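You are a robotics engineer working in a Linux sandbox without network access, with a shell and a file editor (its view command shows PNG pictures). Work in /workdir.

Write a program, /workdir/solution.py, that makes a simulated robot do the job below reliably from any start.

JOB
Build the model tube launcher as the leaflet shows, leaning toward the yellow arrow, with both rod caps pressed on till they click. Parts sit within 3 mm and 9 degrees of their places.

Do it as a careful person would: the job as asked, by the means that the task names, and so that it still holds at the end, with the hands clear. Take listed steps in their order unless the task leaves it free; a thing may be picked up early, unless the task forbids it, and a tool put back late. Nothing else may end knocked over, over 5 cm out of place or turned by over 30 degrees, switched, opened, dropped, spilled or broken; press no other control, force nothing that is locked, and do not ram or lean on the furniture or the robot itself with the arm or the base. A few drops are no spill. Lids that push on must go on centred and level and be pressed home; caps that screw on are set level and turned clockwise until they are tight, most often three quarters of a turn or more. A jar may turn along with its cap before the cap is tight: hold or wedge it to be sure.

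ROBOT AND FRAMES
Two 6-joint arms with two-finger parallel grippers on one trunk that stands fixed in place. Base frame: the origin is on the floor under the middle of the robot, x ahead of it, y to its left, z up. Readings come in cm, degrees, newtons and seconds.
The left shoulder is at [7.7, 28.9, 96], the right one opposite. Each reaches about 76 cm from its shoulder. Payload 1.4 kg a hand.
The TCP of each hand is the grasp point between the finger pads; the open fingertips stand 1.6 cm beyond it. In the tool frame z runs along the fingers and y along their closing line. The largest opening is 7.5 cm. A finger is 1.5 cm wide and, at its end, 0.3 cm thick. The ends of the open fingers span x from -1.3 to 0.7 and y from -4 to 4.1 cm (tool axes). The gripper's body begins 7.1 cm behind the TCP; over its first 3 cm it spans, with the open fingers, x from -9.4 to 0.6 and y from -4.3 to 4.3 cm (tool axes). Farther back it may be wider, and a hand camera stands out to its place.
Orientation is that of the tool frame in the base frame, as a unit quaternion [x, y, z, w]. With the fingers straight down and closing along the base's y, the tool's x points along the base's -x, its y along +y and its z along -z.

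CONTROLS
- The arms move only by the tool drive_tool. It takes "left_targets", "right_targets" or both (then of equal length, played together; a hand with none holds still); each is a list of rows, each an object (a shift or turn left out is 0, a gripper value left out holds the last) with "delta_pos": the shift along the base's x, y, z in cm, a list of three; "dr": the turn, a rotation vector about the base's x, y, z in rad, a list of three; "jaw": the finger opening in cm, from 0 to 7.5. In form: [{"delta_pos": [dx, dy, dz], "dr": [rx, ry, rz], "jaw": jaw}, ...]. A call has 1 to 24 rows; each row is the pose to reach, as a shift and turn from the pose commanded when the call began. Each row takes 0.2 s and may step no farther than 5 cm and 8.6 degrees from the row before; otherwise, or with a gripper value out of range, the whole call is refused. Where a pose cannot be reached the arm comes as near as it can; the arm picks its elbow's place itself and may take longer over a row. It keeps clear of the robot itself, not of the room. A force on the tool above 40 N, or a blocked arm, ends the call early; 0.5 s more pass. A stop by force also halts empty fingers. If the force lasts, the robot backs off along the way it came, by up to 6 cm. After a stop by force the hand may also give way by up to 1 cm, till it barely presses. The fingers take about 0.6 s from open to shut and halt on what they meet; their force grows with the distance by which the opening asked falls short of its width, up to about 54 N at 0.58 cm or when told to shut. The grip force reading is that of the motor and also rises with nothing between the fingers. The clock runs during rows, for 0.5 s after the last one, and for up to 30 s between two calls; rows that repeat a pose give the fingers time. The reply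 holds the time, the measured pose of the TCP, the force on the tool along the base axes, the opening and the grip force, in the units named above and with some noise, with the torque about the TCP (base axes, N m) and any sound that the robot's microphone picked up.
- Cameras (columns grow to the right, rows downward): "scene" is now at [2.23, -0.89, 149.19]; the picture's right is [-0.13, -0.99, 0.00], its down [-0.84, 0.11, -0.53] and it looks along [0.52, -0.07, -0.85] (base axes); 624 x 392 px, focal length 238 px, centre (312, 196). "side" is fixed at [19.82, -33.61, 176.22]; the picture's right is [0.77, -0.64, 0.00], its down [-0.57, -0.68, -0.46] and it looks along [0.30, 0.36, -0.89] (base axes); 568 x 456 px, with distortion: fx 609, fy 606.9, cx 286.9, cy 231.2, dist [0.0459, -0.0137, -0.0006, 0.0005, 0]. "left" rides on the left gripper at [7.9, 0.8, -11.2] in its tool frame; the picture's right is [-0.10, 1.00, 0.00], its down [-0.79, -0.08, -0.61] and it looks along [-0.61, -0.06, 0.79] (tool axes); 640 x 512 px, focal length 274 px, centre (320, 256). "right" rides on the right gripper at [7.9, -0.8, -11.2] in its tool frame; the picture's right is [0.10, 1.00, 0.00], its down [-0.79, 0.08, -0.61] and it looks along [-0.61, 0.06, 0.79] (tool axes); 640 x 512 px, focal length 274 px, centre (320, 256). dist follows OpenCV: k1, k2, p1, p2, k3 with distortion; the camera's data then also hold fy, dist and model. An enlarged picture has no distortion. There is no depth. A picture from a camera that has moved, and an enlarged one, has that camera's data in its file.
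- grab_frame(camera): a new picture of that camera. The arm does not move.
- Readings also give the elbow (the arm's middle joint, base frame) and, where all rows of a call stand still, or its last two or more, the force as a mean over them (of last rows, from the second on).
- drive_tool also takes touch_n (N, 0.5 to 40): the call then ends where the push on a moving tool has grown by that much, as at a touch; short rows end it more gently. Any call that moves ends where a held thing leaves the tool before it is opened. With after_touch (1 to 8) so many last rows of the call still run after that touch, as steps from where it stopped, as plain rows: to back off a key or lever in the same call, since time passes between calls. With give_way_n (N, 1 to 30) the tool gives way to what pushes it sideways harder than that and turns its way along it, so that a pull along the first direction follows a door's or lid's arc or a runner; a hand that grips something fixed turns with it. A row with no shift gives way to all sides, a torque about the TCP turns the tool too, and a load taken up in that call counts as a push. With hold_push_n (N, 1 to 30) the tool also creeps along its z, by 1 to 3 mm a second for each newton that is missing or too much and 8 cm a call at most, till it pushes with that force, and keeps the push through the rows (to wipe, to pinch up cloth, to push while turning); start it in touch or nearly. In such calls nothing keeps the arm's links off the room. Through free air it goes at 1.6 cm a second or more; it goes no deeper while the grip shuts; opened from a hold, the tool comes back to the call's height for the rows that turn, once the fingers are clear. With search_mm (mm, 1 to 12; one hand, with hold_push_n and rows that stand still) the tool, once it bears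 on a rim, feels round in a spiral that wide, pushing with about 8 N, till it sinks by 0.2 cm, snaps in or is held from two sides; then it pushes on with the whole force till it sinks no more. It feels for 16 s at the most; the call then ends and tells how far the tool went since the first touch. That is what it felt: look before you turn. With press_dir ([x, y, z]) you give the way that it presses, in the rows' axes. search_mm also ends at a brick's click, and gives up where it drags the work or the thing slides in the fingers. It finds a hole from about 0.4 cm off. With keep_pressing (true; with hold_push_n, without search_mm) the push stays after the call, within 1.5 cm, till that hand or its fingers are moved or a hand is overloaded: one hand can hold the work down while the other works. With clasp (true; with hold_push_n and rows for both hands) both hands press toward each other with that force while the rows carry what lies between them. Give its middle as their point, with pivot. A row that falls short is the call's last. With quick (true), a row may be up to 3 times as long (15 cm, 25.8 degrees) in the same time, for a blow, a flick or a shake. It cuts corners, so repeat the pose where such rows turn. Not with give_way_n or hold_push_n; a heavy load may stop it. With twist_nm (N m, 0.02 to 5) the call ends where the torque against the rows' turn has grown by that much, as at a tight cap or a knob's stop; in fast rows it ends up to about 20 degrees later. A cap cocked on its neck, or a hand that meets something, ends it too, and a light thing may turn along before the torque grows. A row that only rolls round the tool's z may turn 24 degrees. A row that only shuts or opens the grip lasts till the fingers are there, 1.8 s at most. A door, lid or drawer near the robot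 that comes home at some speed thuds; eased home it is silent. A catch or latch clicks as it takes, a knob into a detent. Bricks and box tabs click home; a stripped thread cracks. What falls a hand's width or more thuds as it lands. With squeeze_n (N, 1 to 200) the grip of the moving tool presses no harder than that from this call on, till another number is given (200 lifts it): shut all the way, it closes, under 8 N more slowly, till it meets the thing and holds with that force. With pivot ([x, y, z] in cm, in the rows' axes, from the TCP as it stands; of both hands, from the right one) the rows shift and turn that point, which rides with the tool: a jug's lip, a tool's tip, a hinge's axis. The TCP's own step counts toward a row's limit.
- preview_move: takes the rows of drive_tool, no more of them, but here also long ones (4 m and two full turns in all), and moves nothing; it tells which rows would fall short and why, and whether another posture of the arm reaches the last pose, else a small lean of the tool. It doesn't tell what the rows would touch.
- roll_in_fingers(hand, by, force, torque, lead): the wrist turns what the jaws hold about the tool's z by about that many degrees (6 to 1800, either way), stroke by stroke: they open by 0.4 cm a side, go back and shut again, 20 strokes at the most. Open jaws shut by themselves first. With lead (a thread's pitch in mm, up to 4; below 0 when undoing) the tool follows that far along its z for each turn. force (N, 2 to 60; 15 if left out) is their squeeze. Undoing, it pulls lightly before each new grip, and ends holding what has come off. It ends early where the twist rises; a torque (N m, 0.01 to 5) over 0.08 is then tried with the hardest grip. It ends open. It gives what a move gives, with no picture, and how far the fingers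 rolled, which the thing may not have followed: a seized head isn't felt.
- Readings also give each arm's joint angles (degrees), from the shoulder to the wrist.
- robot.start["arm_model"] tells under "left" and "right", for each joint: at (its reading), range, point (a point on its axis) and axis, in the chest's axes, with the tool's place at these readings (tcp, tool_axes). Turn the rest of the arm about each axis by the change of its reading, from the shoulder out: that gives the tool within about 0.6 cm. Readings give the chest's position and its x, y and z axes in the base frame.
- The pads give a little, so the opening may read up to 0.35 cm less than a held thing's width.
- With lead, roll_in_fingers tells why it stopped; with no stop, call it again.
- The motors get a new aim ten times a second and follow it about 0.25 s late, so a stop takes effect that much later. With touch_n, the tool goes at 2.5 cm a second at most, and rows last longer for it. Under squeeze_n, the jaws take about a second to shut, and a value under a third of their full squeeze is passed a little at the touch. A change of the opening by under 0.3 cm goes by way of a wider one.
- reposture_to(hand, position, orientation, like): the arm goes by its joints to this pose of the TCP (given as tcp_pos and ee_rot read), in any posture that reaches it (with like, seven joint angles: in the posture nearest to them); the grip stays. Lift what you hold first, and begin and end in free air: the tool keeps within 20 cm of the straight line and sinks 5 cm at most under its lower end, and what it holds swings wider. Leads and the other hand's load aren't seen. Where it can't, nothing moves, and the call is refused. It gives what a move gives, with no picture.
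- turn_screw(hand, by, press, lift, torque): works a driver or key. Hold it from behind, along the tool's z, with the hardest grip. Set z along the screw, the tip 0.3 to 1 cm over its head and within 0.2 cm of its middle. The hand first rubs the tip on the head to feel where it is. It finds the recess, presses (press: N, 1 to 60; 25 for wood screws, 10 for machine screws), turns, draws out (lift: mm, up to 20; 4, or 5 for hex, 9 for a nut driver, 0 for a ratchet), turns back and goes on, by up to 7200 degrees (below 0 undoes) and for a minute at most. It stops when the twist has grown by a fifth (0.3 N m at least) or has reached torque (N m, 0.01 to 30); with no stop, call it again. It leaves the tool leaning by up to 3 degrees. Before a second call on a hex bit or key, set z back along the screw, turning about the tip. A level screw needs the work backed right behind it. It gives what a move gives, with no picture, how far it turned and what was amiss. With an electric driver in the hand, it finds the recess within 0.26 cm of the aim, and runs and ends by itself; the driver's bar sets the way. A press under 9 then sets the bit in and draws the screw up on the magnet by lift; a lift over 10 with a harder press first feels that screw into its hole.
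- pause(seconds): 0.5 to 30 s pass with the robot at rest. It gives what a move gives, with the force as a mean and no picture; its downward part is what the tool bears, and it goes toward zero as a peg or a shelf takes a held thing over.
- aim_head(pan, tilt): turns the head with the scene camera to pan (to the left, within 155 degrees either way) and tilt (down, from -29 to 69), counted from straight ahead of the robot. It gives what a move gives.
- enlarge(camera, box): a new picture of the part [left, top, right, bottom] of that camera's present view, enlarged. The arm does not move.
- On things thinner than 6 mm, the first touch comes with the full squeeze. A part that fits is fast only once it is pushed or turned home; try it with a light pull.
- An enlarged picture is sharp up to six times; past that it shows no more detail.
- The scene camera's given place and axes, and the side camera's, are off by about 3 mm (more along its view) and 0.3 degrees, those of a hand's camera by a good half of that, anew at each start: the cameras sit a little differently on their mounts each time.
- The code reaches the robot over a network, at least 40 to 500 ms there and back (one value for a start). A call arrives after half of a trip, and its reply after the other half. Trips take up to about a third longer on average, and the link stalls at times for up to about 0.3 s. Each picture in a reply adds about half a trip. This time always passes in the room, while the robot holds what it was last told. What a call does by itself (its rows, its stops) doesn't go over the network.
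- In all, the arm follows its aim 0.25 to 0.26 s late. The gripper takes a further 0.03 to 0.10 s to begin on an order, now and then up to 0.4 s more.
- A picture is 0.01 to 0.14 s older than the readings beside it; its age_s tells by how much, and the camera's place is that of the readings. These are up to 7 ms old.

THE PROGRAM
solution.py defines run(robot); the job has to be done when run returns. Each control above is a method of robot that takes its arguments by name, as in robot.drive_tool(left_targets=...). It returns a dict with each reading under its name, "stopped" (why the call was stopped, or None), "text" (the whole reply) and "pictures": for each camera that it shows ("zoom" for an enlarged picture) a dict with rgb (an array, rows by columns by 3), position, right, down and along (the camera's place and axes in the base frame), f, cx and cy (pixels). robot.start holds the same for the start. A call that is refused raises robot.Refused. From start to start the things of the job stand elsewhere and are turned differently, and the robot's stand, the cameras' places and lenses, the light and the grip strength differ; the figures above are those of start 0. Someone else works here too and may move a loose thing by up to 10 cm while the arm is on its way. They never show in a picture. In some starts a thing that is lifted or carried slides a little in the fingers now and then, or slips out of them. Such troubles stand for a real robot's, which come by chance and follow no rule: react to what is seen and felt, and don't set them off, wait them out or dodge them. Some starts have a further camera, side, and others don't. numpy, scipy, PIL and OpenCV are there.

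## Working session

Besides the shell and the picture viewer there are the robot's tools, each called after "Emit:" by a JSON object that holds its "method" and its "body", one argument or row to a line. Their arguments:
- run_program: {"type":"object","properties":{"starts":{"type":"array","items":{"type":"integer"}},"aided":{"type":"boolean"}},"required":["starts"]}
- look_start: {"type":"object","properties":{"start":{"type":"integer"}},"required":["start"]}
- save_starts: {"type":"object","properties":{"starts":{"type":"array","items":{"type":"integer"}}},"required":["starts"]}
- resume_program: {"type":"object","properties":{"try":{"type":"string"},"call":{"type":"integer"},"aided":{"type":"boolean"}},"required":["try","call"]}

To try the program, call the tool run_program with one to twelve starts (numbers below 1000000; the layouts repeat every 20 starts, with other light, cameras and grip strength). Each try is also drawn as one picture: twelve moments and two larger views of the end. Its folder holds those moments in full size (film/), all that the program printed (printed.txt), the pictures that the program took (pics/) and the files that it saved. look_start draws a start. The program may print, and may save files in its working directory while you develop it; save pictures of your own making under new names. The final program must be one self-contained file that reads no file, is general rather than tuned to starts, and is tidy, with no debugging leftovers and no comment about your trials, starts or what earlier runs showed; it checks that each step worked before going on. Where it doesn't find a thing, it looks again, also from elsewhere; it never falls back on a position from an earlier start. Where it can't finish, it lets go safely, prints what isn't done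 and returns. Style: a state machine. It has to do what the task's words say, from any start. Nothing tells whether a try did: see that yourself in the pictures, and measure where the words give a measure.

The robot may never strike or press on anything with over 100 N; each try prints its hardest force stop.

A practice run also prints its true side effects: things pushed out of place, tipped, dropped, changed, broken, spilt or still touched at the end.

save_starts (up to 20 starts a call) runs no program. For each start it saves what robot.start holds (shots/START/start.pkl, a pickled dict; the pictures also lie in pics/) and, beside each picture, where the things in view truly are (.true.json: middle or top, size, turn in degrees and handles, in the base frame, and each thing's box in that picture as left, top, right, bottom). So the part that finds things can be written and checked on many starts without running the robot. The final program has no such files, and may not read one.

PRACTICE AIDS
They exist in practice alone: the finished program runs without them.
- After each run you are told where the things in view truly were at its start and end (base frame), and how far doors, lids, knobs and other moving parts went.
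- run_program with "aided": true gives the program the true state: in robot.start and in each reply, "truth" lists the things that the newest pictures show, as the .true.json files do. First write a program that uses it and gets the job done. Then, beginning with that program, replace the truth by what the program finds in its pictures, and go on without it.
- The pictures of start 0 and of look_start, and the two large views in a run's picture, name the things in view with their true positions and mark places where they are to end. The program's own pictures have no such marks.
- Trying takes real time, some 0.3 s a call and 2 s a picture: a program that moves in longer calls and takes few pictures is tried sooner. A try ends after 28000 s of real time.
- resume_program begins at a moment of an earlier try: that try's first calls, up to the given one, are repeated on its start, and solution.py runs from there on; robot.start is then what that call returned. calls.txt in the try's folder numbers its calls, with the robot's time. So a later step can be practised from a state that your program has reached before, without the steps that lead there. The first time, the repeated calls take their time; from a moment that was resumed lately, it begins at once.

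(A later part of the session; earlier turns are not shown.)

```bash
cd /workdir; cat dev/p3_fit.py; cat dev/models_par.py
```

```text
# ---------------------------------------------------------------- fitting models to pictures

class Picture:
    """A picture with its camera. Poses called 'seen' are in this camera's frame."""

    def __init__(self, data):
        self.rgb = np.asarray(data['rgb'], np.float32)
        self.f = float(data['f'])
        self.centre = np.array([data['cx'], data['cy']], float) - 0.5
        axes = np.column_stack([data['right'], data['down'], data['along']])
        self.camera = pose(Rotation.from_matrix(axes).as_matrix(), data['position'])
        self.size = np.array(self.rgb.shape[1::-1])
        self.smooth = cv2.GaussianBlur(self.rgb, (0, 0), 0.8)
        self.maps = {}

    def pixels(self, points):
        points = np.asarray(points, float)
        return points[..., :2] / np.maximum(points[..., 2:], 0.5) * self.f + self.centre

    def rays(self, pixels):
        flat = (np.asarray(pixels, float) - self.centre) / self.f
        return np.concatenate([flat, np.ones_like(flat[..., :1])], -1)

    def inside(self, pixels, border=3):
        return np.all((pixels >= border) & (pixels < self.size - border), -1)

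    def colours(self, pixels):
        pixels = np.asarray(pixels, np.float32)
        grid = pixels.reshape(len(pixels), -1, 2)
        out = cv2.remap(self.smooth, grid, None, cv2.INTER_LINEAR, borderMode=cv2.BORDER_REPLICATE)
        return out.reshape(pixels.shape[:-1] + (3,))

    def edges(self, shape, seen, blockers=()):
        """The model's edge points that show: in the camera's frame, in pixels, and their normals."""
        points, tangents = shape.outline(inv(seen)[:3, 3])
        points, tangents = apply(seen, points), tangents @ seen[:3, :3].T
        pixels = self.pixels(points)
        along = self.pixels(points + 0.01 * tangents) - pixels
        keep = self.inside(pixels) & (points[:, 2] > 2) & (norm(along, axis=1) * points[:, 2] > 0.002 * self.f)
        for other, place, margin in blockers:
            back = inv(place)
            keep[keep] = ~other.hides(apply(back, points[keep]), back[:3, 3], margin)
        along = unit(along[keep])
        return points[keep], pixels[keep], np.column_stack([along[:, 1], -along[:, 0]])

    def edge_offsets(self, pixels, normals, reach):
        """How far along its normal each point is from the likeliest edge, and that edge's contrast."""
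        steps = np.arange(-int(reach) - 3, int(reach) + 4)
        along = normals[:, ::-1] * (-1, 1)
        line = pixels[:, None] + steps[:, None] * normals[:, None]
        profile = sum(self.colours(line + k * along[:, None]) for k in (-1.5, 0, 1.5)) / 3
        slope = norm(profile[:, 2:] - profile[:, :-2], axis=2)
        contrast = slope / (norm(profile[:, 1:-1], axis=2) + 60)
        left, middle, right = slope[:, :-2], slope[:, 1:-1], slope[:, 2:]
        peak = (middle > left) & (middle >= right) & (contrast[:, 1:-1] > 0.02)
        place = steps[2:-2] + 0.5 * (left - right) / np.minimum(left - 2 * middle + right, -1e-6)
        merit = peak * np.sqrt(np.minimum(contrast[:, 1:-1], 0.25)) * np.exp(-(steps[2:-2] / (reach + 0.5)) ** 2)
        rows, best = np.arange(len(pixels)), merit.argmax(1)
        found = merit[rows, best] > 0
        return np.where(found, place[rows, best], 99.0), found * contrast[rows, best + 1]

    def edge_maps(self, scale):
        """For eight directions, how much a shrunken picture shows an edge across that direction."""
        if scale not in self.maps:
            small = cv2.resize(self.smooth, None, fx=1 / scale, fy=1 / scale, interpolation=cv2.INTER_AREA)
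            level = norm(small, axis=2) + 60
            gx, gy = (cv2.Sobel(small, cv2.CV_32F, *d) / 4 for d in ((1, 0), (0, 1)))
            whole = np.sqrt((gx ** 2 + gy ** 2).sum(2)) + 1e-3
            strength = np.clip((whole / level - 0.02) / 0.08, 0, 1)
            layers = []
            for a in np.arange(8) * np.pi / 8:
                share = norm(gx * float(np.cos(a)) + gy * float(np.sin(a)), axis=2) / whole
                layer = cv2.dilate(strength * share ** 10, np.ones((2, 2)))
                layer = cv2.GaussianBlur(layer, (0, 0), 0.9)
                layers.append(layer - 0.7 * cv2.blur(layer, (15, 15)))
            self.maps[scale] = layers
        return self.maps[scale]


class Fit:
    """A fitted pose: share of the model's edge points that lie on edges, and how many those are."""

    def __init__(self, seen, share=0.0, count=0, spread=np.full(6, np.inf)):
        self.seen, self.share, self.count, self.spread = seen, share, count, spread


def refine(picture, shape, seen, blockers=(), expected=None, frame=None,
           sigma=(4, 4, 4, 1, 1, 1), reaches=(8, 6, 4, 3, 2, 2)):
    """Moves a model onto the edges near it.

    It is drawn toward the expected pose; sigma tells how far that may be off, in degrees about
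    and cm along the axes of frame (the model's own if none is given).
    """
    expected = seen if expected is None else expected
    frame = expected if frame is None else frame
    back = inv(frame)
    stiffness = np.diag(1 / np.r_[np.radians(sigma[:3]), sigma[3:]] ** 2)
    for reach in reaches:
        points, pixels, normals = picture.edges(shape, seen, blockers)
        if len(points) < 8:
            return Fit(seen)
        offsets, contrast = picture.edge_offsets(pixels, normals, reach)
        pull = np.column_stack([normals, -(normals * points[:, :2]).sum(1) / points[:, 2]])
        pull = (pull * picture.f / points[:, 2:]) @ frame[:3, :3]
        rates = np.hstack([np.cross(apply(back, points), pull), pull])
        off = back @ seen @ inv(expected) @ frame
        off = np.r_[turn_vector(off), off[:3, 3]]
        step = np.zeros(6)
        for width in np.array([1.0, 0.6, 0.4, 0.3]) * reach:
            weight = 0.5 * np.minimum(contrast / 0.08, 1) / (1 + ((offsets - rates @ step) / width) ** 2) ** 2
            normal = rates.T @ (rates * weight[:, None]) + stiffness
            step = np.linalg.solve(normal, rates.T @ (weight * offsets) - stiffness @ off)
        seen = frame @ pose(turn(step[:3]), step[3:]) @ back @ seen
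    on_edge = np.abs(offsets - rates @ step) < 0.9
    spread = np.sqrt(np.diag(inv(normal)))
    return Fit(seen, on_edge.mean(), int(on_edge.sum()), np.r_[np.degrees(spread[:3]), spread[3:]])


def match(picture, shape, guesses, reach, blockers=(), keep=3):
    """Slides each guessed pose over the picture by up to reach cm; gives the best few poses."""
    found = []
    for seen in guesses:
        points, pixels, normals = picture.edges(shape, seen, blockers)
        if len(points) < 8:
            continue
        middle = points.mean(0)
        scale = int(np.clip(round(np.sqrt(pixels.var(0).sum()) / 35), 1, 4))
        layers = picture.edge_maps(scale)
        span = max(2, int(reach * picture.f / middle[2] / scale))
        height, width = layers[0].shape
        every = max(1, len(points) // 160)
        cells = ((pixels[::every] + 0.5) / scale).round().astype(int)
        ways = (np.arctan2(normals[::every, 1], normals[::every, 0]) * 8 / np.pi).round().astype(int) % 8
        score = np.zeros((2 * span + 1, 2 * span + 1), np.float32)
        for (u, v), way in zip(cells - span, ways):
            patch = layers[way][max(v, 0):min(v + 2 * span + 1, height), max(u, 0):min(u + 2 * span + 1, width)]
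            top, left = max(-v, 0), max(-u, 0)
            score[top:top + patch.shape[0], left:left + patch.shape[1]] += patch
        for _ in range(2):
            v, u = np.unravel_index(score.argmax(), score.shape)
            target = picture.rays(picture.pixels(middle) + scale * (np.array([u, v]) - span))
            found.append((score[v, u] / len(cells), pose(swing(middle, target)) @ seen))
            score[max(v - 4, 0):v + 5, max(u - 4, 0):u + 5] = -np.inf
    found.sort(key=lambda item: -item[0])
    return [seen for _, seen in found[:keep]]


def search(picture, shape, expected, reach, blockers=(), rolls=(-6, -3, 0, 3, 6), **prior):
    """Finds a model that may be up to reach cm to the side of where it is expected."""
    points = picture.edges(shape, expected, blockers)[0]
    if len(points) < 8:
        return Fit(expected)
    middle = points.mean(0)
    guesses = [shift(*(middle * depth)) @ spin(unit(middle), roll) @ expected
               for roll in rolls for depth in (-0.04, 0, 0.04)]
    starts = [expected] + match(picture, shape, guesses, reach, blockers, keep=4)
    fits = [refine(picture, shape, seen, blockers, expected, **prior) for seen in starts]
    return max(fits, key=lambda fit: fit.share * fit.count)


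from p1_geom import *
exec(open('p3_fit.py').read())
def mount(p):
    s=Shape().block(square(6.5,7.5,0),square(6.5,7.5,p['h0']),.4)
    s.lathe([(p['rd'],p['h0']),(p['rd'],p['h1'])],[0,1],count=56)
    s.block(ring(p['r1'],p['h1'],8),ring(p['r2'],p['h2'],8))
    s.block(square(p['pw'],p['pw'],p['h2']),square(p['pw'],p['pw'],p['h3']),.15).block(square(p['pw'],p['pw'],p['h3']),square(p['pt'],p['pt'],5.9),.15)
    c=[(p['a0'],0,p['ha']),(p['a1'],-p['aw'],p['ha']),(p['a1'],p['aw'],p['ha'])]
    for i in range(3): s.line(c[i-1],c[i],Z,Z,.2)
    return s
def cradle(p):
    t=np.tan(np.radians(25)); w=p['w']
    s=Shape().block(square(w,6.5,0),[(x,y,p['h']+x*t) for x,y,_ in square(w,6.5,0)])
    rods=Shape()
    for y in(-p['ry'],p['ry']): rods.lathe([(p['r'],0),(p['r'],p['L']-p['c']),(p['rt'],p['L'])],[0,1,2],y,12)
    return s.add(rods,shift(p['rx'],0,p['h'])@spin(Y,-25))
def plate(p):
    h=p['h']; s=Shape().block(square(p['w'],p['l'],0),square(p['w'],p['l'],h))
    for x in(p['x0'],p['x1']):
        for y in(-3,0,3): s.circle(x,y,h,p['R'],count=20)
    for y in(-p['ry'],p['ry']): s.circle(p['rx'],y,h,p['r'],count=12)
    return s
def spacer(p): return Shape().lathe([(p['R'],0),(p['R'],2.6)],[0,1],count=36).circle(0,0,2.6,p['r'])
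def cap(p): return Shape().lathe([(.8,0),(.8,p['h1']),(p['r'],p['h'])],[0,1,2],count=36)
def tube(p): return Shape().lathe([(p['R'],0),(p['R'],p['h1']),(p['r2'],p['h2']),(p['r3'],10.4)],[0,1,3])
PAR=dict(mount=dict(h0=1.2,h1=1.8,h2=4.5,h3=5.6,pw=.5,pt=.35,r1=3.4,r2=2.8,a0=-6.3,a1=-4.9,aw=1.2,ha=1.25,rd=4.4),
cradle=dict(w=2.5,h=2.366,ry=5.6,r=.27,L=6.2,c=.3,rt=.14,rx=0),
guide=dict(h=1.,w=2.8,l=6.5,x0=-1.5,x1=1.5,R=.76,ry=5.6,r=.33,rx=0),
breech=dict(h=1.4,w=2.8,l=6.5,x0=-1.5,x1=1.5,R=.76,ry=5.6,r=.33,rx=0),
spacer=dict(R=.75,r=.35),cap=dict(h1=1.5,r=.6,h=1.7),tube=dict(R=.68,h1=8.8,r2=.55,h2=9.7,r3=.15))
FN=dict(mount=mount,cradle=cradle,guide=plate,breech=plate,spacer=spacer,cap=cap,tube=tube)
def draw(pic,items,scale=1):
    im=np.ascontiguousarray(np.clip(pic.rgb,0,255).astype(np.uint8))
    for shape,seen,bl in items:
        _,px,n=pic.edges(shape,seen,bl)
        if not len(px): continue
        o,c=pic.edge_offsets(px,n,2)
        for (u,v),oo in zip(px,o): cv2.circle(im,(int(round(u*16)),int(round(v*16))),16,(0,255,255) if abs(oo)<.9 else (255,0,0),-1,cv2.LINE_AA,4)
    return im
```

```bash
cd /workdir; cat dev/base.py; cat dev/exp3.py; cat dev/exp4.py; cat dev/mont.py
```

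```text
import numpy as np
from scipy.spatial.transform import Rotation as Rot
def rv(v): return Rot.from_rotvec(v).as_matrix()
def logr(M): return Rot.from_matrix(M).as_rotvec()
def rx(a): return rv([np.radians(a),0,0])
def ry(a): return rv([0,np.radians(a),0])
def rz(a): return rv([0,0,np.radians(a)])
def T(R=np.eye(3),p=(0,0,0)):
    M=np.eye(4); M[:3,:3]=R; M[:3,3]=p; return M
inv=np.linalg.inv
DOWN=np.diag([-1.,1,-1])
def camT(p): return T(np.column_stack([p['right'],p['down'],p['along']]),p['position'])
def proj(p,X):
    d=np.array(X)-p['position']; z=d@p['along']
    return np.stack([p['cx']+p['f']*(d@p['right'])/z, p['cy']+p['f']*(d@p['down'])/z],-1)
def tool(r,h): return T(Rot.from_quat(r[h+'_ee_rot']).as_matrix(),r[h+'_tcp_pos'])
class Kin:
    def __init__(s,m,chest=(0,0,96)):
        k=[0,1,3,4,5,6]
        s.at=np.array(m['at'])[k]; s.rng=np.array(m['range'])[k]; s.pt=np.array(m['point'])[k]+chest; s.ax=np.array(m['axis'])[k]
        s.ax/=np.linalg.norm(s.ax,axis=1)[:,None]
        s.T0=T(Rot.from_matrix(np.array(m['tool_axes']).T).as_matrix(),np.array(m['tcp'])+chest)
    def fk(s,q,jac=False):
        M=np.eye(4); P=[];A=[]
        for i in range(6):
            P.append(M[:3,:3]@s.pt[i]+M[:3,3]); A.append(M[:3,:3]@s.ax[i])
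            R=rv(s.ax[i]*np.radians(q[i]-s.at[i])); M=M@T(R,s.pt[i]-R@s.pt[i])
        M=M@s.T0
        if not jac: return M
        P=np.array(P);A=np.array(A)
        return M,np.vstack([np.cross(A,M[:3,3]-P).T,A.T]),P
    def ik(s,G,q=None):
        q=np.array(s.at if q is None else q,float)
        for _ in range(80):
            M,J,_p=s.fk(q,True); e=np.r_[G[:3,3]-M[:3,3],20*logr(G[:3,:3]@M[:3,:3].T)]
            if np.linalg.norm(e)<1e-3: break
            J=J*np.array([1,1,1,20,20,20])[:,None]
            d=np.degrees(np.linalg.solve(J.T@J+0.5*np.eye(6),J.T@e)); d*=min(1,15/np.abs(d).max()); q=q+d
        return q,np.linalg.norm(e),np.min(np.minimum(q-s.rng[:,0],s.rng[:,1]-q))
class Arm:
    def __init__(s,robot,h): s.rb=robot; s.h=h; s.r=robot.start
    def pose(s): return tool(s.r,s.h)
    def drive(s,rows,**k):
        s.r=s.rb.drive_tool(**{s.h+'_targets':rows},**k); return s.r
    def shift(s,d,w=(0,0,0),jaw=None,step=3.,astep=7.,hold=0,**k):
        d=np.array(d,float); w=np.array(w,float)
        n=int(max(1,np.ceil(np.linalg.norm(d)/step),np.ceil(np.degrees(np.linalg.norm(w))/astep)))
        parts=int(np.ceil(n/(24-hold))); n=int(np.ceil(n/parts))
        for _ in range(parts):
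            rows=[{'delta_pos':[float(x) for x in d*(i+1)/n/parts],'dr':[float(x) for x in w*(i+1)/n/parts]} for i in range(n)]
            rows+=[dict(rows[-1])]*hold
            if jaw is not None:
                for r in rows: r['jaw']=jaw
            s.drive(rows,**k)
        return s.r
    def goto(s,G,**k):
        M=s.pose(); return s.shift(G[:3,3]-M[:3,3],logr(G[:3,:3]@M[:3,:3].T),**k)
def run(robot):
    import pickle
    out=[]; K={h:Kin(robot.start['arm_model'][h]) for h in('left','right')}
    Q={h:K[h].at.copy() for h in K}; last={}
    def go(h,qs,**k):
        M=K[h].fk(Q[h]); rows=[]
        for q in qs:
            N=K[h].fk(q); rows.append({'delta_pos':(N[:3,3]-M[:3,3]).tolist(),'dr':logr(N[:3,:3]@M[:3,:3].T).tolist()})
        last['r']=robot.drive_tool(**{h+'_targets':rows},**k); Q[h]=np.array(qs[-1])
        if last['r']['stopped']: print('stopped',last['r']['stopped'])
    def goto(h,G):
        q=K[h].ik(G,Q[h])[0]; q0=Q[h]; n=int(np.abs(q-q0).max()/4.5)+2
        go(h,[q0+(q-q0)*(i+1)/n for i in range(n)])
    def rec(h,tag):
        out.append({'tag':tag,'hand':h,'cmd':Q[h].copy(),'r':{k:v for k,v in last['r'].items() if k not in('pictures','text')}})
    try:
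        goto('left',T(DOWN,[25,45,102]))
        h='right'
        goto(h,T(ry(-25)@DOWN,[42,3,98])); goto(h,T(ry(-25)@DOWN,[45,3,91])); rec(h,'arrive')
        sg=np.array([1,1,-1,-1,-1,1.])
        for k in range(2): go(h,[Q[h]+2*sg]*2); rec(h,'big')
        for k in range(3): last['r']=robot.pause(seconds=1); rec(h,'pause')
        for k in range(25): go(h,[Q[h]+.1*sg]*2); rec(h,'small')
        db=np.array([.38,1.9,.9,1.2,1.2,.7])
        go(h,[Q[h]-db*sg]*2); rec(h,'centre')
        for s in(-1,1):
          for a in(1.0,1.2,1.4,1.6,1.8,2.0):
            for k in range(2):
                q=Q[h]; r0=K[h].ik(tool(last['r'],h),q)[0]
                go(h,[q+s*a*db*sg,q]); rec(h,f'p{s*a}'); Q0=Q[h]
                r1=K[h].ik(tool(last['r'],h),q)[0]; go(h,[q+r1-r0])
    finally:
        pickle.dump((out,robot.start['arm_model']),open('exp.pkl','wb'))
def run(robot):
    import pickle
    L=Arm(robot,'left'); Rr=Arm(robot,'right'); out=[]
    def rec(tag,r,pic): out.append({'tag':tag,'r':{k:v for k,v in r.items() if k not in('pictures','text')},'pic':pic})
    try:
        L.goto(T(DOWN,[25,45,102]))
        Rr.goto(T(ry(-10)@DOWN,[45,-30,92])); Rr.goto(T(ry(-15)@DOWN,[48,-32,88]))
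        for j in(7.5,5.,1.5,0.):
            Rr.shift([0,0,0],jaw=j,hold=4); rec(f'R{j}',Rr.r,robot.grab_frame(camera='right')['pictures']['right'])
            rec(f'Rz{j}',Rr.r,robot.enlarge(camera='right',box=[220,170,420,330])['pictures']['zoom'])
        Rr.shift([0,0,0],jaw=3,hold=4)
        robot.aim_head(pan=-10,tilt=52)
        for tag,G in(('top',T(ry(-50)@DOWN,[47,-5,104])),('side',T(ry(-50)@rx(0)@rz(90)@DOWN,[47,-5,104])),('side2',T(rx(40)@rz(90)@DOWN@rz(0),[38,-3,104])),('front',T(rx(40)@DOWN,[38,-3,104]))):
            Rr.goto(G); p=robot.grab_frame(camera='scene')['pictures']['scene']; u,v=proj(p,(Rr.pose()@[-1,0,-4,1])[:3])
            rec(tag,Rr.r,robot.enlarge(camera='scene',box=[float(x) for x in(u-75,v-47,u+75,v+47)])['pictures']['zoom'])
    finally: pickle.dump(out,open('exp.pkl','wb'))
import sys,cv2,numpy as np
def mont(ims,path,cols=3,w=640,h=512,labels=None):
    rows=(len(ims)+cols-1)//cols; W=np.zeros((rows*h,cols*w,3),np.uint8)
    for i,im in enumerate(ims):
        s=min(w/im.shape[1],h/im.shape[0]); im=cv2.resize(im,None,fx=s,fy=s,interpolation=cv2.INTER_AREA) if s!=1 else im.copy()
        im=np.ascontiguousarray(im[:h,:w])
        if labels: cv2.putText(im,str(labels[i]),(4,16),0,.5,(255,0,255),1,cv2.LINE_AA)
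        W[i//cols*h:i//cols*h+im.shape[0],i%cols*w:i%cols*w+im.shape[1]]=im
    cv2.imwrite(path,W[...,::-1])
if __name__=='__main__':
    # mont.py out cols width files...
    fs=sys.argv[4:]; w=int(sys.argv[3]); ims=[cv2.imread(f)[...,::-1] for f in fs]
    mont(ims,sys.argv[1],int(sys.argv[2]),w,int(w*ims[0].shape[0]/ims[0].shape[1]),[f.split('/')[-1][:-4] for f in fs])
```

View /workdir/start0/pics/000_scene.png

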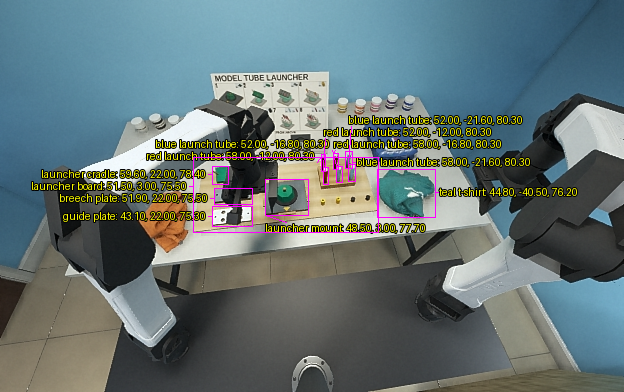

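```bash
cd /workdir; ls pics runs/005_start0 runs/005_start0/pics runs/009_start3/pics; cat dev/geo1.py; cat dev/photo1.py; cat shots/0/pics/000_scene.true.json | head -c 5000
```

```text
pics:
all_scene0.png
all_scene1.png
leaf.png
m0.png
m1.png
m2.png

runs/005_start0:
calls.txt
film
film.png
photos.pkl
pics
printed.txt
solution.py

runs/005_start0/pics:
000_left.json
000_left.png
000_right.json
000_right.png
000_scene.json
000_scene.png
000_side.json
000_side.png
004_left.json
004_left.png
005_zoom.json
005_zoom.png
008_left.json
008_left.png
009_zoom.json
009_zoom.png
011_left.json
011_left.png
012_zoom.json
012_zoom.png
014_left.json
014_left.png
015_zoom.json
015_zoom.png
018_left.json
018_left.png
019_zoom.json
019_zoom.png
020_zoom.json
020_zoom.png
022_left.json
022_left.png
023_zoom.json
023_zoom.png
024_zoom.json
024_zoom.png
027_left.json
027_left.png
028_zoom.json
028_zoom.png
029_zoom.json
029_zoom.png
035_right.json
035_right.png
036_zoom.json
036_zoom.png
037_zoom.json
037_zoom.png
040_right.json
040_right.png
041_zoom.json
041_zoom.png
042_zoom.json
042_zoom.png
045_right.json
045_right.png
046_zoom.json
046_zoom.png
047_zoom.json
047_zoom.png
051_right.json
051_right.png
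052_zoom.json
052_zoom.png
053_zoom.json
053_zoom.png
054_zoom.json
054_zoom.png

runs/009_start3/pics:
000_left.json
000_left.png
000_right.json
000_right.png
000_scene.json
000_scene.png
000_side.json
000_side.png
006_right.json
006_right.png
007_zoom.json
007_zoom.png
010_right.json
010_right.png
011_zoom.json
011_zoom.png
013_right.json
013_right.png
014_zoom.json
014_zoom.png
017_right.json
017_right.png
018_zoom.json
018_zoom.png
023_scene.json
023_scene.png
024_zoom.json
024_zoom.png
026_scene.json
026_scene.png
027_zoom.json
027_zoom.png
029_scene.json
029_scene.png
030_zoom.json
030_zoom.png
032_scene.json
032_scene.png
033_zoom.json
033_zoom.png
from models_par import *
import pickle,time
from mont import mont
np.set_printoptions(precision=2,suppress=True,linewidth=150)
P=pickle.load(open('../runs/005_start0/photos.pkl','rb'))
Zs=[Picture(z) for r in P for z in r['zoom']]
L=dict(mount=[(i,(48.5,3,74.8)) for i in(6,7,8,9,16,17)],cradle=[(i,(60.5,22,74.8)) for i in (0,1)],guide=[(i,(43.1,22,74.8)) for i in(3,4)],breech=[(i,(51.9,22,74.8)) for i in(2,5)],
 spacer=[(10,(44,-10,74.8)),(11,(44,-15.5,74.8))],cap=[(12,(44,-21,74.8)),(13,(44,-26.5,74.8))],tube=[(14,(52,-16.8,75.1)),(14,(52,-12,75.1)),(14,(52,-21.6,75.1)),(15,(52,-16.8,75.1))])
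ims=[]
for k,obs in L.items():
    p=dict(PAR[k]); sh=FN[k](p); seen=[]
    for i,w in obs:
        t=time.time(); e=inv(Zs[i].camera)@shift(*w); f=search(Zs[i],sh,e,2.5); seen.append(f.seen)
        C=shift(*w)@inv(f.seen); print(k,i,round(f.share,2),f.count,'rot',np.degrees(turn_vector(C@inv(Zs[i].camera))),'pos',C[:3,3]-Zs[i].camera[:3,3],round(time.time()-t,2))
    names=list(p)
    for it,reach in enumerate((8,6,4,3,2,2,2)):
        A=[];b=[];W=[]
        for j,(i,w) in enumerate(obs):
            pic=Zs[i]; pts,px,n=pic.edges(sh,seen[j]); o,c=pic.edge_offsets(px,n,reach)
            pull=np.column_stack([n,-(n*pts[:,:2]).sum(1)/pts[:,2]])*pic.f/pts[:,2:]; pl=pull@seen[j][:3,:3]
            J=np.zeros((len(pts),len(names)+6*len(obs))); J[:,len(names)+6*j:][:,:6]=np.hstack([np.cross(apply(inv(seen[j]),pts),pl),pl])
            from scipy.spatial import cKDTree
            for a,nm in enumerate(names):
                q=dict(p); q[nm]+=1e-4; p2=pic.edges(FN[k](q),seen[j])[0]; d,ix=cKDTree(p2).query(pts)
                J[:,a]=np.where(d<1e-3,((p2[ix]-pts)*pull).sum(1)/1e-4,0)
            A.append(J);b.append(o);W.append(np.minimum(c/.08,1))
        A=np.vstack(A);b=np.concatenate(b);W=np.concatenate(W); x=np.zeros(A.shape[1])
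        reg=np.diag([30 if nm not in('l',) else 1e8 for nm in names]+[100,100,100,1,1,1]*len(obs))
        for wd in np.array([1,.6,.4,.3])*reach:
            w=W/(1+((b-A@x)/wd)**2)**2; N=A.T@(A*w[:,None])+reg; x=np.linalg.solve(N,A.T@(w*b))
        for a,nm in enumerate(names): p[nm]+=x[a]
        for j in range(len(obs)): s=x[len(names)+6*j:][:6]; seen[j]=seen[j]@pose(turn(s[:3]),s[3:])
        sh=FN[k](p)
    print(k,{n:round(float(v),3) for n,v in p.items()},'inl',np.mean(abs(b-A@x)<.9))
    ims.append(draw(Zs[obs[0][0]],[(sh,seen[0],())]))
mont(ims[:2]+ims[3:],'../pics/m0.png',3,520,416)
def run(robot):
    import pickle
    L=Arm(robot,'left'); Rr=Arm(robot,'right'); out=[]
    def shot(A,tag,pts):
        p=robot.grab_frame(camera=A.h)['pictures'][A.h]; r=A.r
        rec={'tag':tag,'hand':A.h,'tool':tool(r,A.h),'q':r[A.h+'_joint angles'],'pic':p,'zoom':[]}
        for X,rad in pts:
            u,v=proj(p,X); w=rad*p['f']/np.linalg.norm(np.array(X)-p['position'])
            b=[max(0,u-w),max(0,v-.8*w),min(640,u+w),min(512,v+.8*w)]
            rec['zoom'].append(robot.enlarge(camera=A.h,box=[float(x) for x in b])['pictures']['zoom'])
        out.append(rec); print(tag,r[A.h+'_tcp_pos'],r[A.h+'_joint angles'])
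    def view(A,X,tilt,yaw,dist,tag,pts,up=0):
        R=ry(-tilt)@rz(yaw)@DOWN
        dirc=np.array([-.576+up,0,.817]); dirc/=np.linalg.norm(dirc)
        P=np.array(X)-R@(np.array([7.9,0,-11.2])+dirc*dist)
        A.goto(T(R,P)); print(A.r['stopped']); shot(A,tag,pts)
    Rr.goto(T(DOWN,[25,-45,102]))
    L.goto(T(ry(-25)@DOWN,[42,15,97]))
    C=(59.6,22,77.5);B=(51.9,22,76);G=(43.1,22,75.5);M=(48.5,3,78)
    view(L,C,25,0,22,'c_front',[(C,10)],.3)
    view(L,C,25,-90,24,'c_side',[(C,8)],.3)
    view(L,B,10,-90,22,'b_side',[(B,8)],.3)
    view(L,G,0,-90,20,'g_side',[(G,8)],.3)
    view(L,G,0,0,20,'g_front',[(G,9),(B,9)],.3)
    view(L,M,15,0,24,'m_front',[(M,11),((48.5,3,80),4)],.3)
    view(L,M,20,-90,26,'m_side',[(M,11),((48.5,3,80),4)],.3)
    L.goto(T(ry(-25)@DOWN,[42,15,97])); L.goto(T(DOWN,[25,45,102]))
    Rr.goto(T(ry(-15)@DOWN,[40,-20,97]))
    view(Rr,(44,-12.7,76),0,0,20,'sp',[((44,-10,76),3),((44,-15.5,76),3)],.2)
    view(Rr,(44,-23.7,76),15,0,20,'cap',[((44,-21,76),3),((44,-26.5,76),3)],.2)
    Rr.goto(T(ry(-25)@DOWN,[42,-20,92]))
    view(Rr,(52,-16.8,80),35,0,24,'tubes',[((55,-16.8,80),10),((52,-16.8,84),3)],.1)
    Rr.goto(T(ry(-25)@DOWN,[40,-10,92]))
    view(Rr,(48.5,3,78),35,20,24,'m_low',[((48.5,3,78),10),((48.5,3,80),4),(C,7)],.1)
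    pickle.dump(out,open('photos.pkl','wb'))
{"time_s": 0.0, "things": [{"name": "launcher cradle", "centre": [59.6, 22.0, 78.4], "size": [13.0, 6.0, 9.4], "yaw": -90.0, "tilt": 25, "foot_top_z": [72.9, 84.0], "box": [212, 166, 228, 184]}, {"name": "breech plate", "centre": [51.9, 22.0, 75.5], "size": [13.0, 5.6, 1.4], "yaw": -90.0, "tilt": 0, "foot_top_z": [74.8, 76.2], "box": [214, 188, 252, 204]}, {"name": "spacer", "centre": [44.0, -10.0, 76.1], "size": [1.5, 1.5, 2.6], "yaw": -90.0, "tilt": 0, "foot_top_z": [74.8, 77.4]}, {"name": "spacer", "centre": [44.0, -15.5, 76.1], "size": [1.5, 1.5, 2.6], "yaw": -90.0, "tilt": 0, "foot_top_z": [74.8, 77.4]}, {"name": "guide plate", "centre": [43.1, 22.0, 75.3], "size": [13.0, 5.6, 1.0], "yaw": -90.0, "tilt": 0, "foot_top_z": [74.8, 75.8], "box": [212, 206, 252, 226]}, {"name": "red launch tube", "centre": [58.0, -12.0, 80.3], "size": [1.4, 1.4, 10.4], "yaw": -90.0, "tilt": 0, "foot_top_z": [75.1, 85.5], "box": [321, 154, 325, 171]}, {"name": "blue launch tube", "centre": [58.0, -21.6, 80.3], "size": [1.4, 1.4, 10.4], "yaw": -90.0, "tilt": 0, "foot_top_z": [75.1, 85.5], "box": [345, 151, 352, 168]}, {"name": "red launch tube", "centre": [58.0, -16.8, 80.3], "size": [1.4, 1.4, 10.4], "yaw": -90.0, "tilt": 0, "foot_top_z": [75.1, 85.5], "box": [333, 153, 338, 169]}, {"name": "blue launch tube", "centre": [52.0, -16.8, 80.3], "size": [1.4, 1.4, 10.4], "yaw": -90.0, "tilt": 0, "foot_top_z": [75.1, 85.5], "box": [336, 166, 342, 182]}, {"name": "red launch tube", "centre": [52.0, -12.0, 80.3], "size": [1.4, 1.4, 10.4], "yaw": -90.0, "tilt": 0, "foot_top_z": [75.1, 85.5], "box": [323, 167, 328, 184]}, {"name": "blue launch tube", "centre": [52.0, -21.6, 80.3], "size": [1.4, 1.4, 10.4], "yaw": -90.0, "tilt": 0, "foot_top_z": [75.1, 85.5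], "box": [348, 164, 355, 181]}, {"name": "rod cap", "centre": [44.0, -21.0, 75.6], "size": [1.6, 1.6, 1.7], "yaw": -90.0, "tilt": 0, "foot_top_z": [74.8, 76.5]}, {"name": "rod cap", "centre": [44.0, -26.5, 75.6], "size": [1.6, 1.6, 1.7], "yaw": -90.0, "tilt": 0, "foot_top_z": [74.8, 76.5]}, {"name": "launcher mount", "centre": [48.5, 3.0, 77.7], "size": [15.0, 13.0, 5.9], "yaw": -90.0, "tilt": 0, "foot_top_z": [74.8, 80.7], "box": [265, 179, 308, 215]}, {"name": "launcher board", "centre": [51.5, 3.0, 75.5], "size": [64.0, 25.0, 3.0], "yaw": -90.0, "tilt": 0, "foot_top_z": [74.0, 77.0], "box": [193, 157, 378, 232]}, {"name": "teal t-shirt", "centre": [44.8, -40.5, 76.2], "corners": [[50.3, -52.2, 74.5], [55.9, -38.7, 75.5], [44.4, -31.0, 75.6], [34.2, -43.6, 75.0]], "top_z": 80.5, "own_corners": [[49.9, -38.2, 74.3], [44.4, -41.1, 74.2], [41.6, -34.3, 74.1], [49.2, -52.0, 74.1]], "lies_open": 0.22, "neck": [40.3, -44.0, 74.2], "box": [377, 169, 435, 217]}]}
```

```bash
cd /workdir; python3 dev/mont.py pics/m0.png 3 520 runs/005_start0/pics/{004_left,005_zoom,009_zoom,012_zoom,023_zoom,045_right,046_zoom,047_zoom,052_zoom}.png;  python3 dev/mont.py pics/m1.png 3 520 runs/009_start3/pics/{006_right,010_right,013_right,014_zoom,024_zoom,027_zoom,030_zoom,033_zoom,018_zoom}.png
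```

```text
(no output)
```

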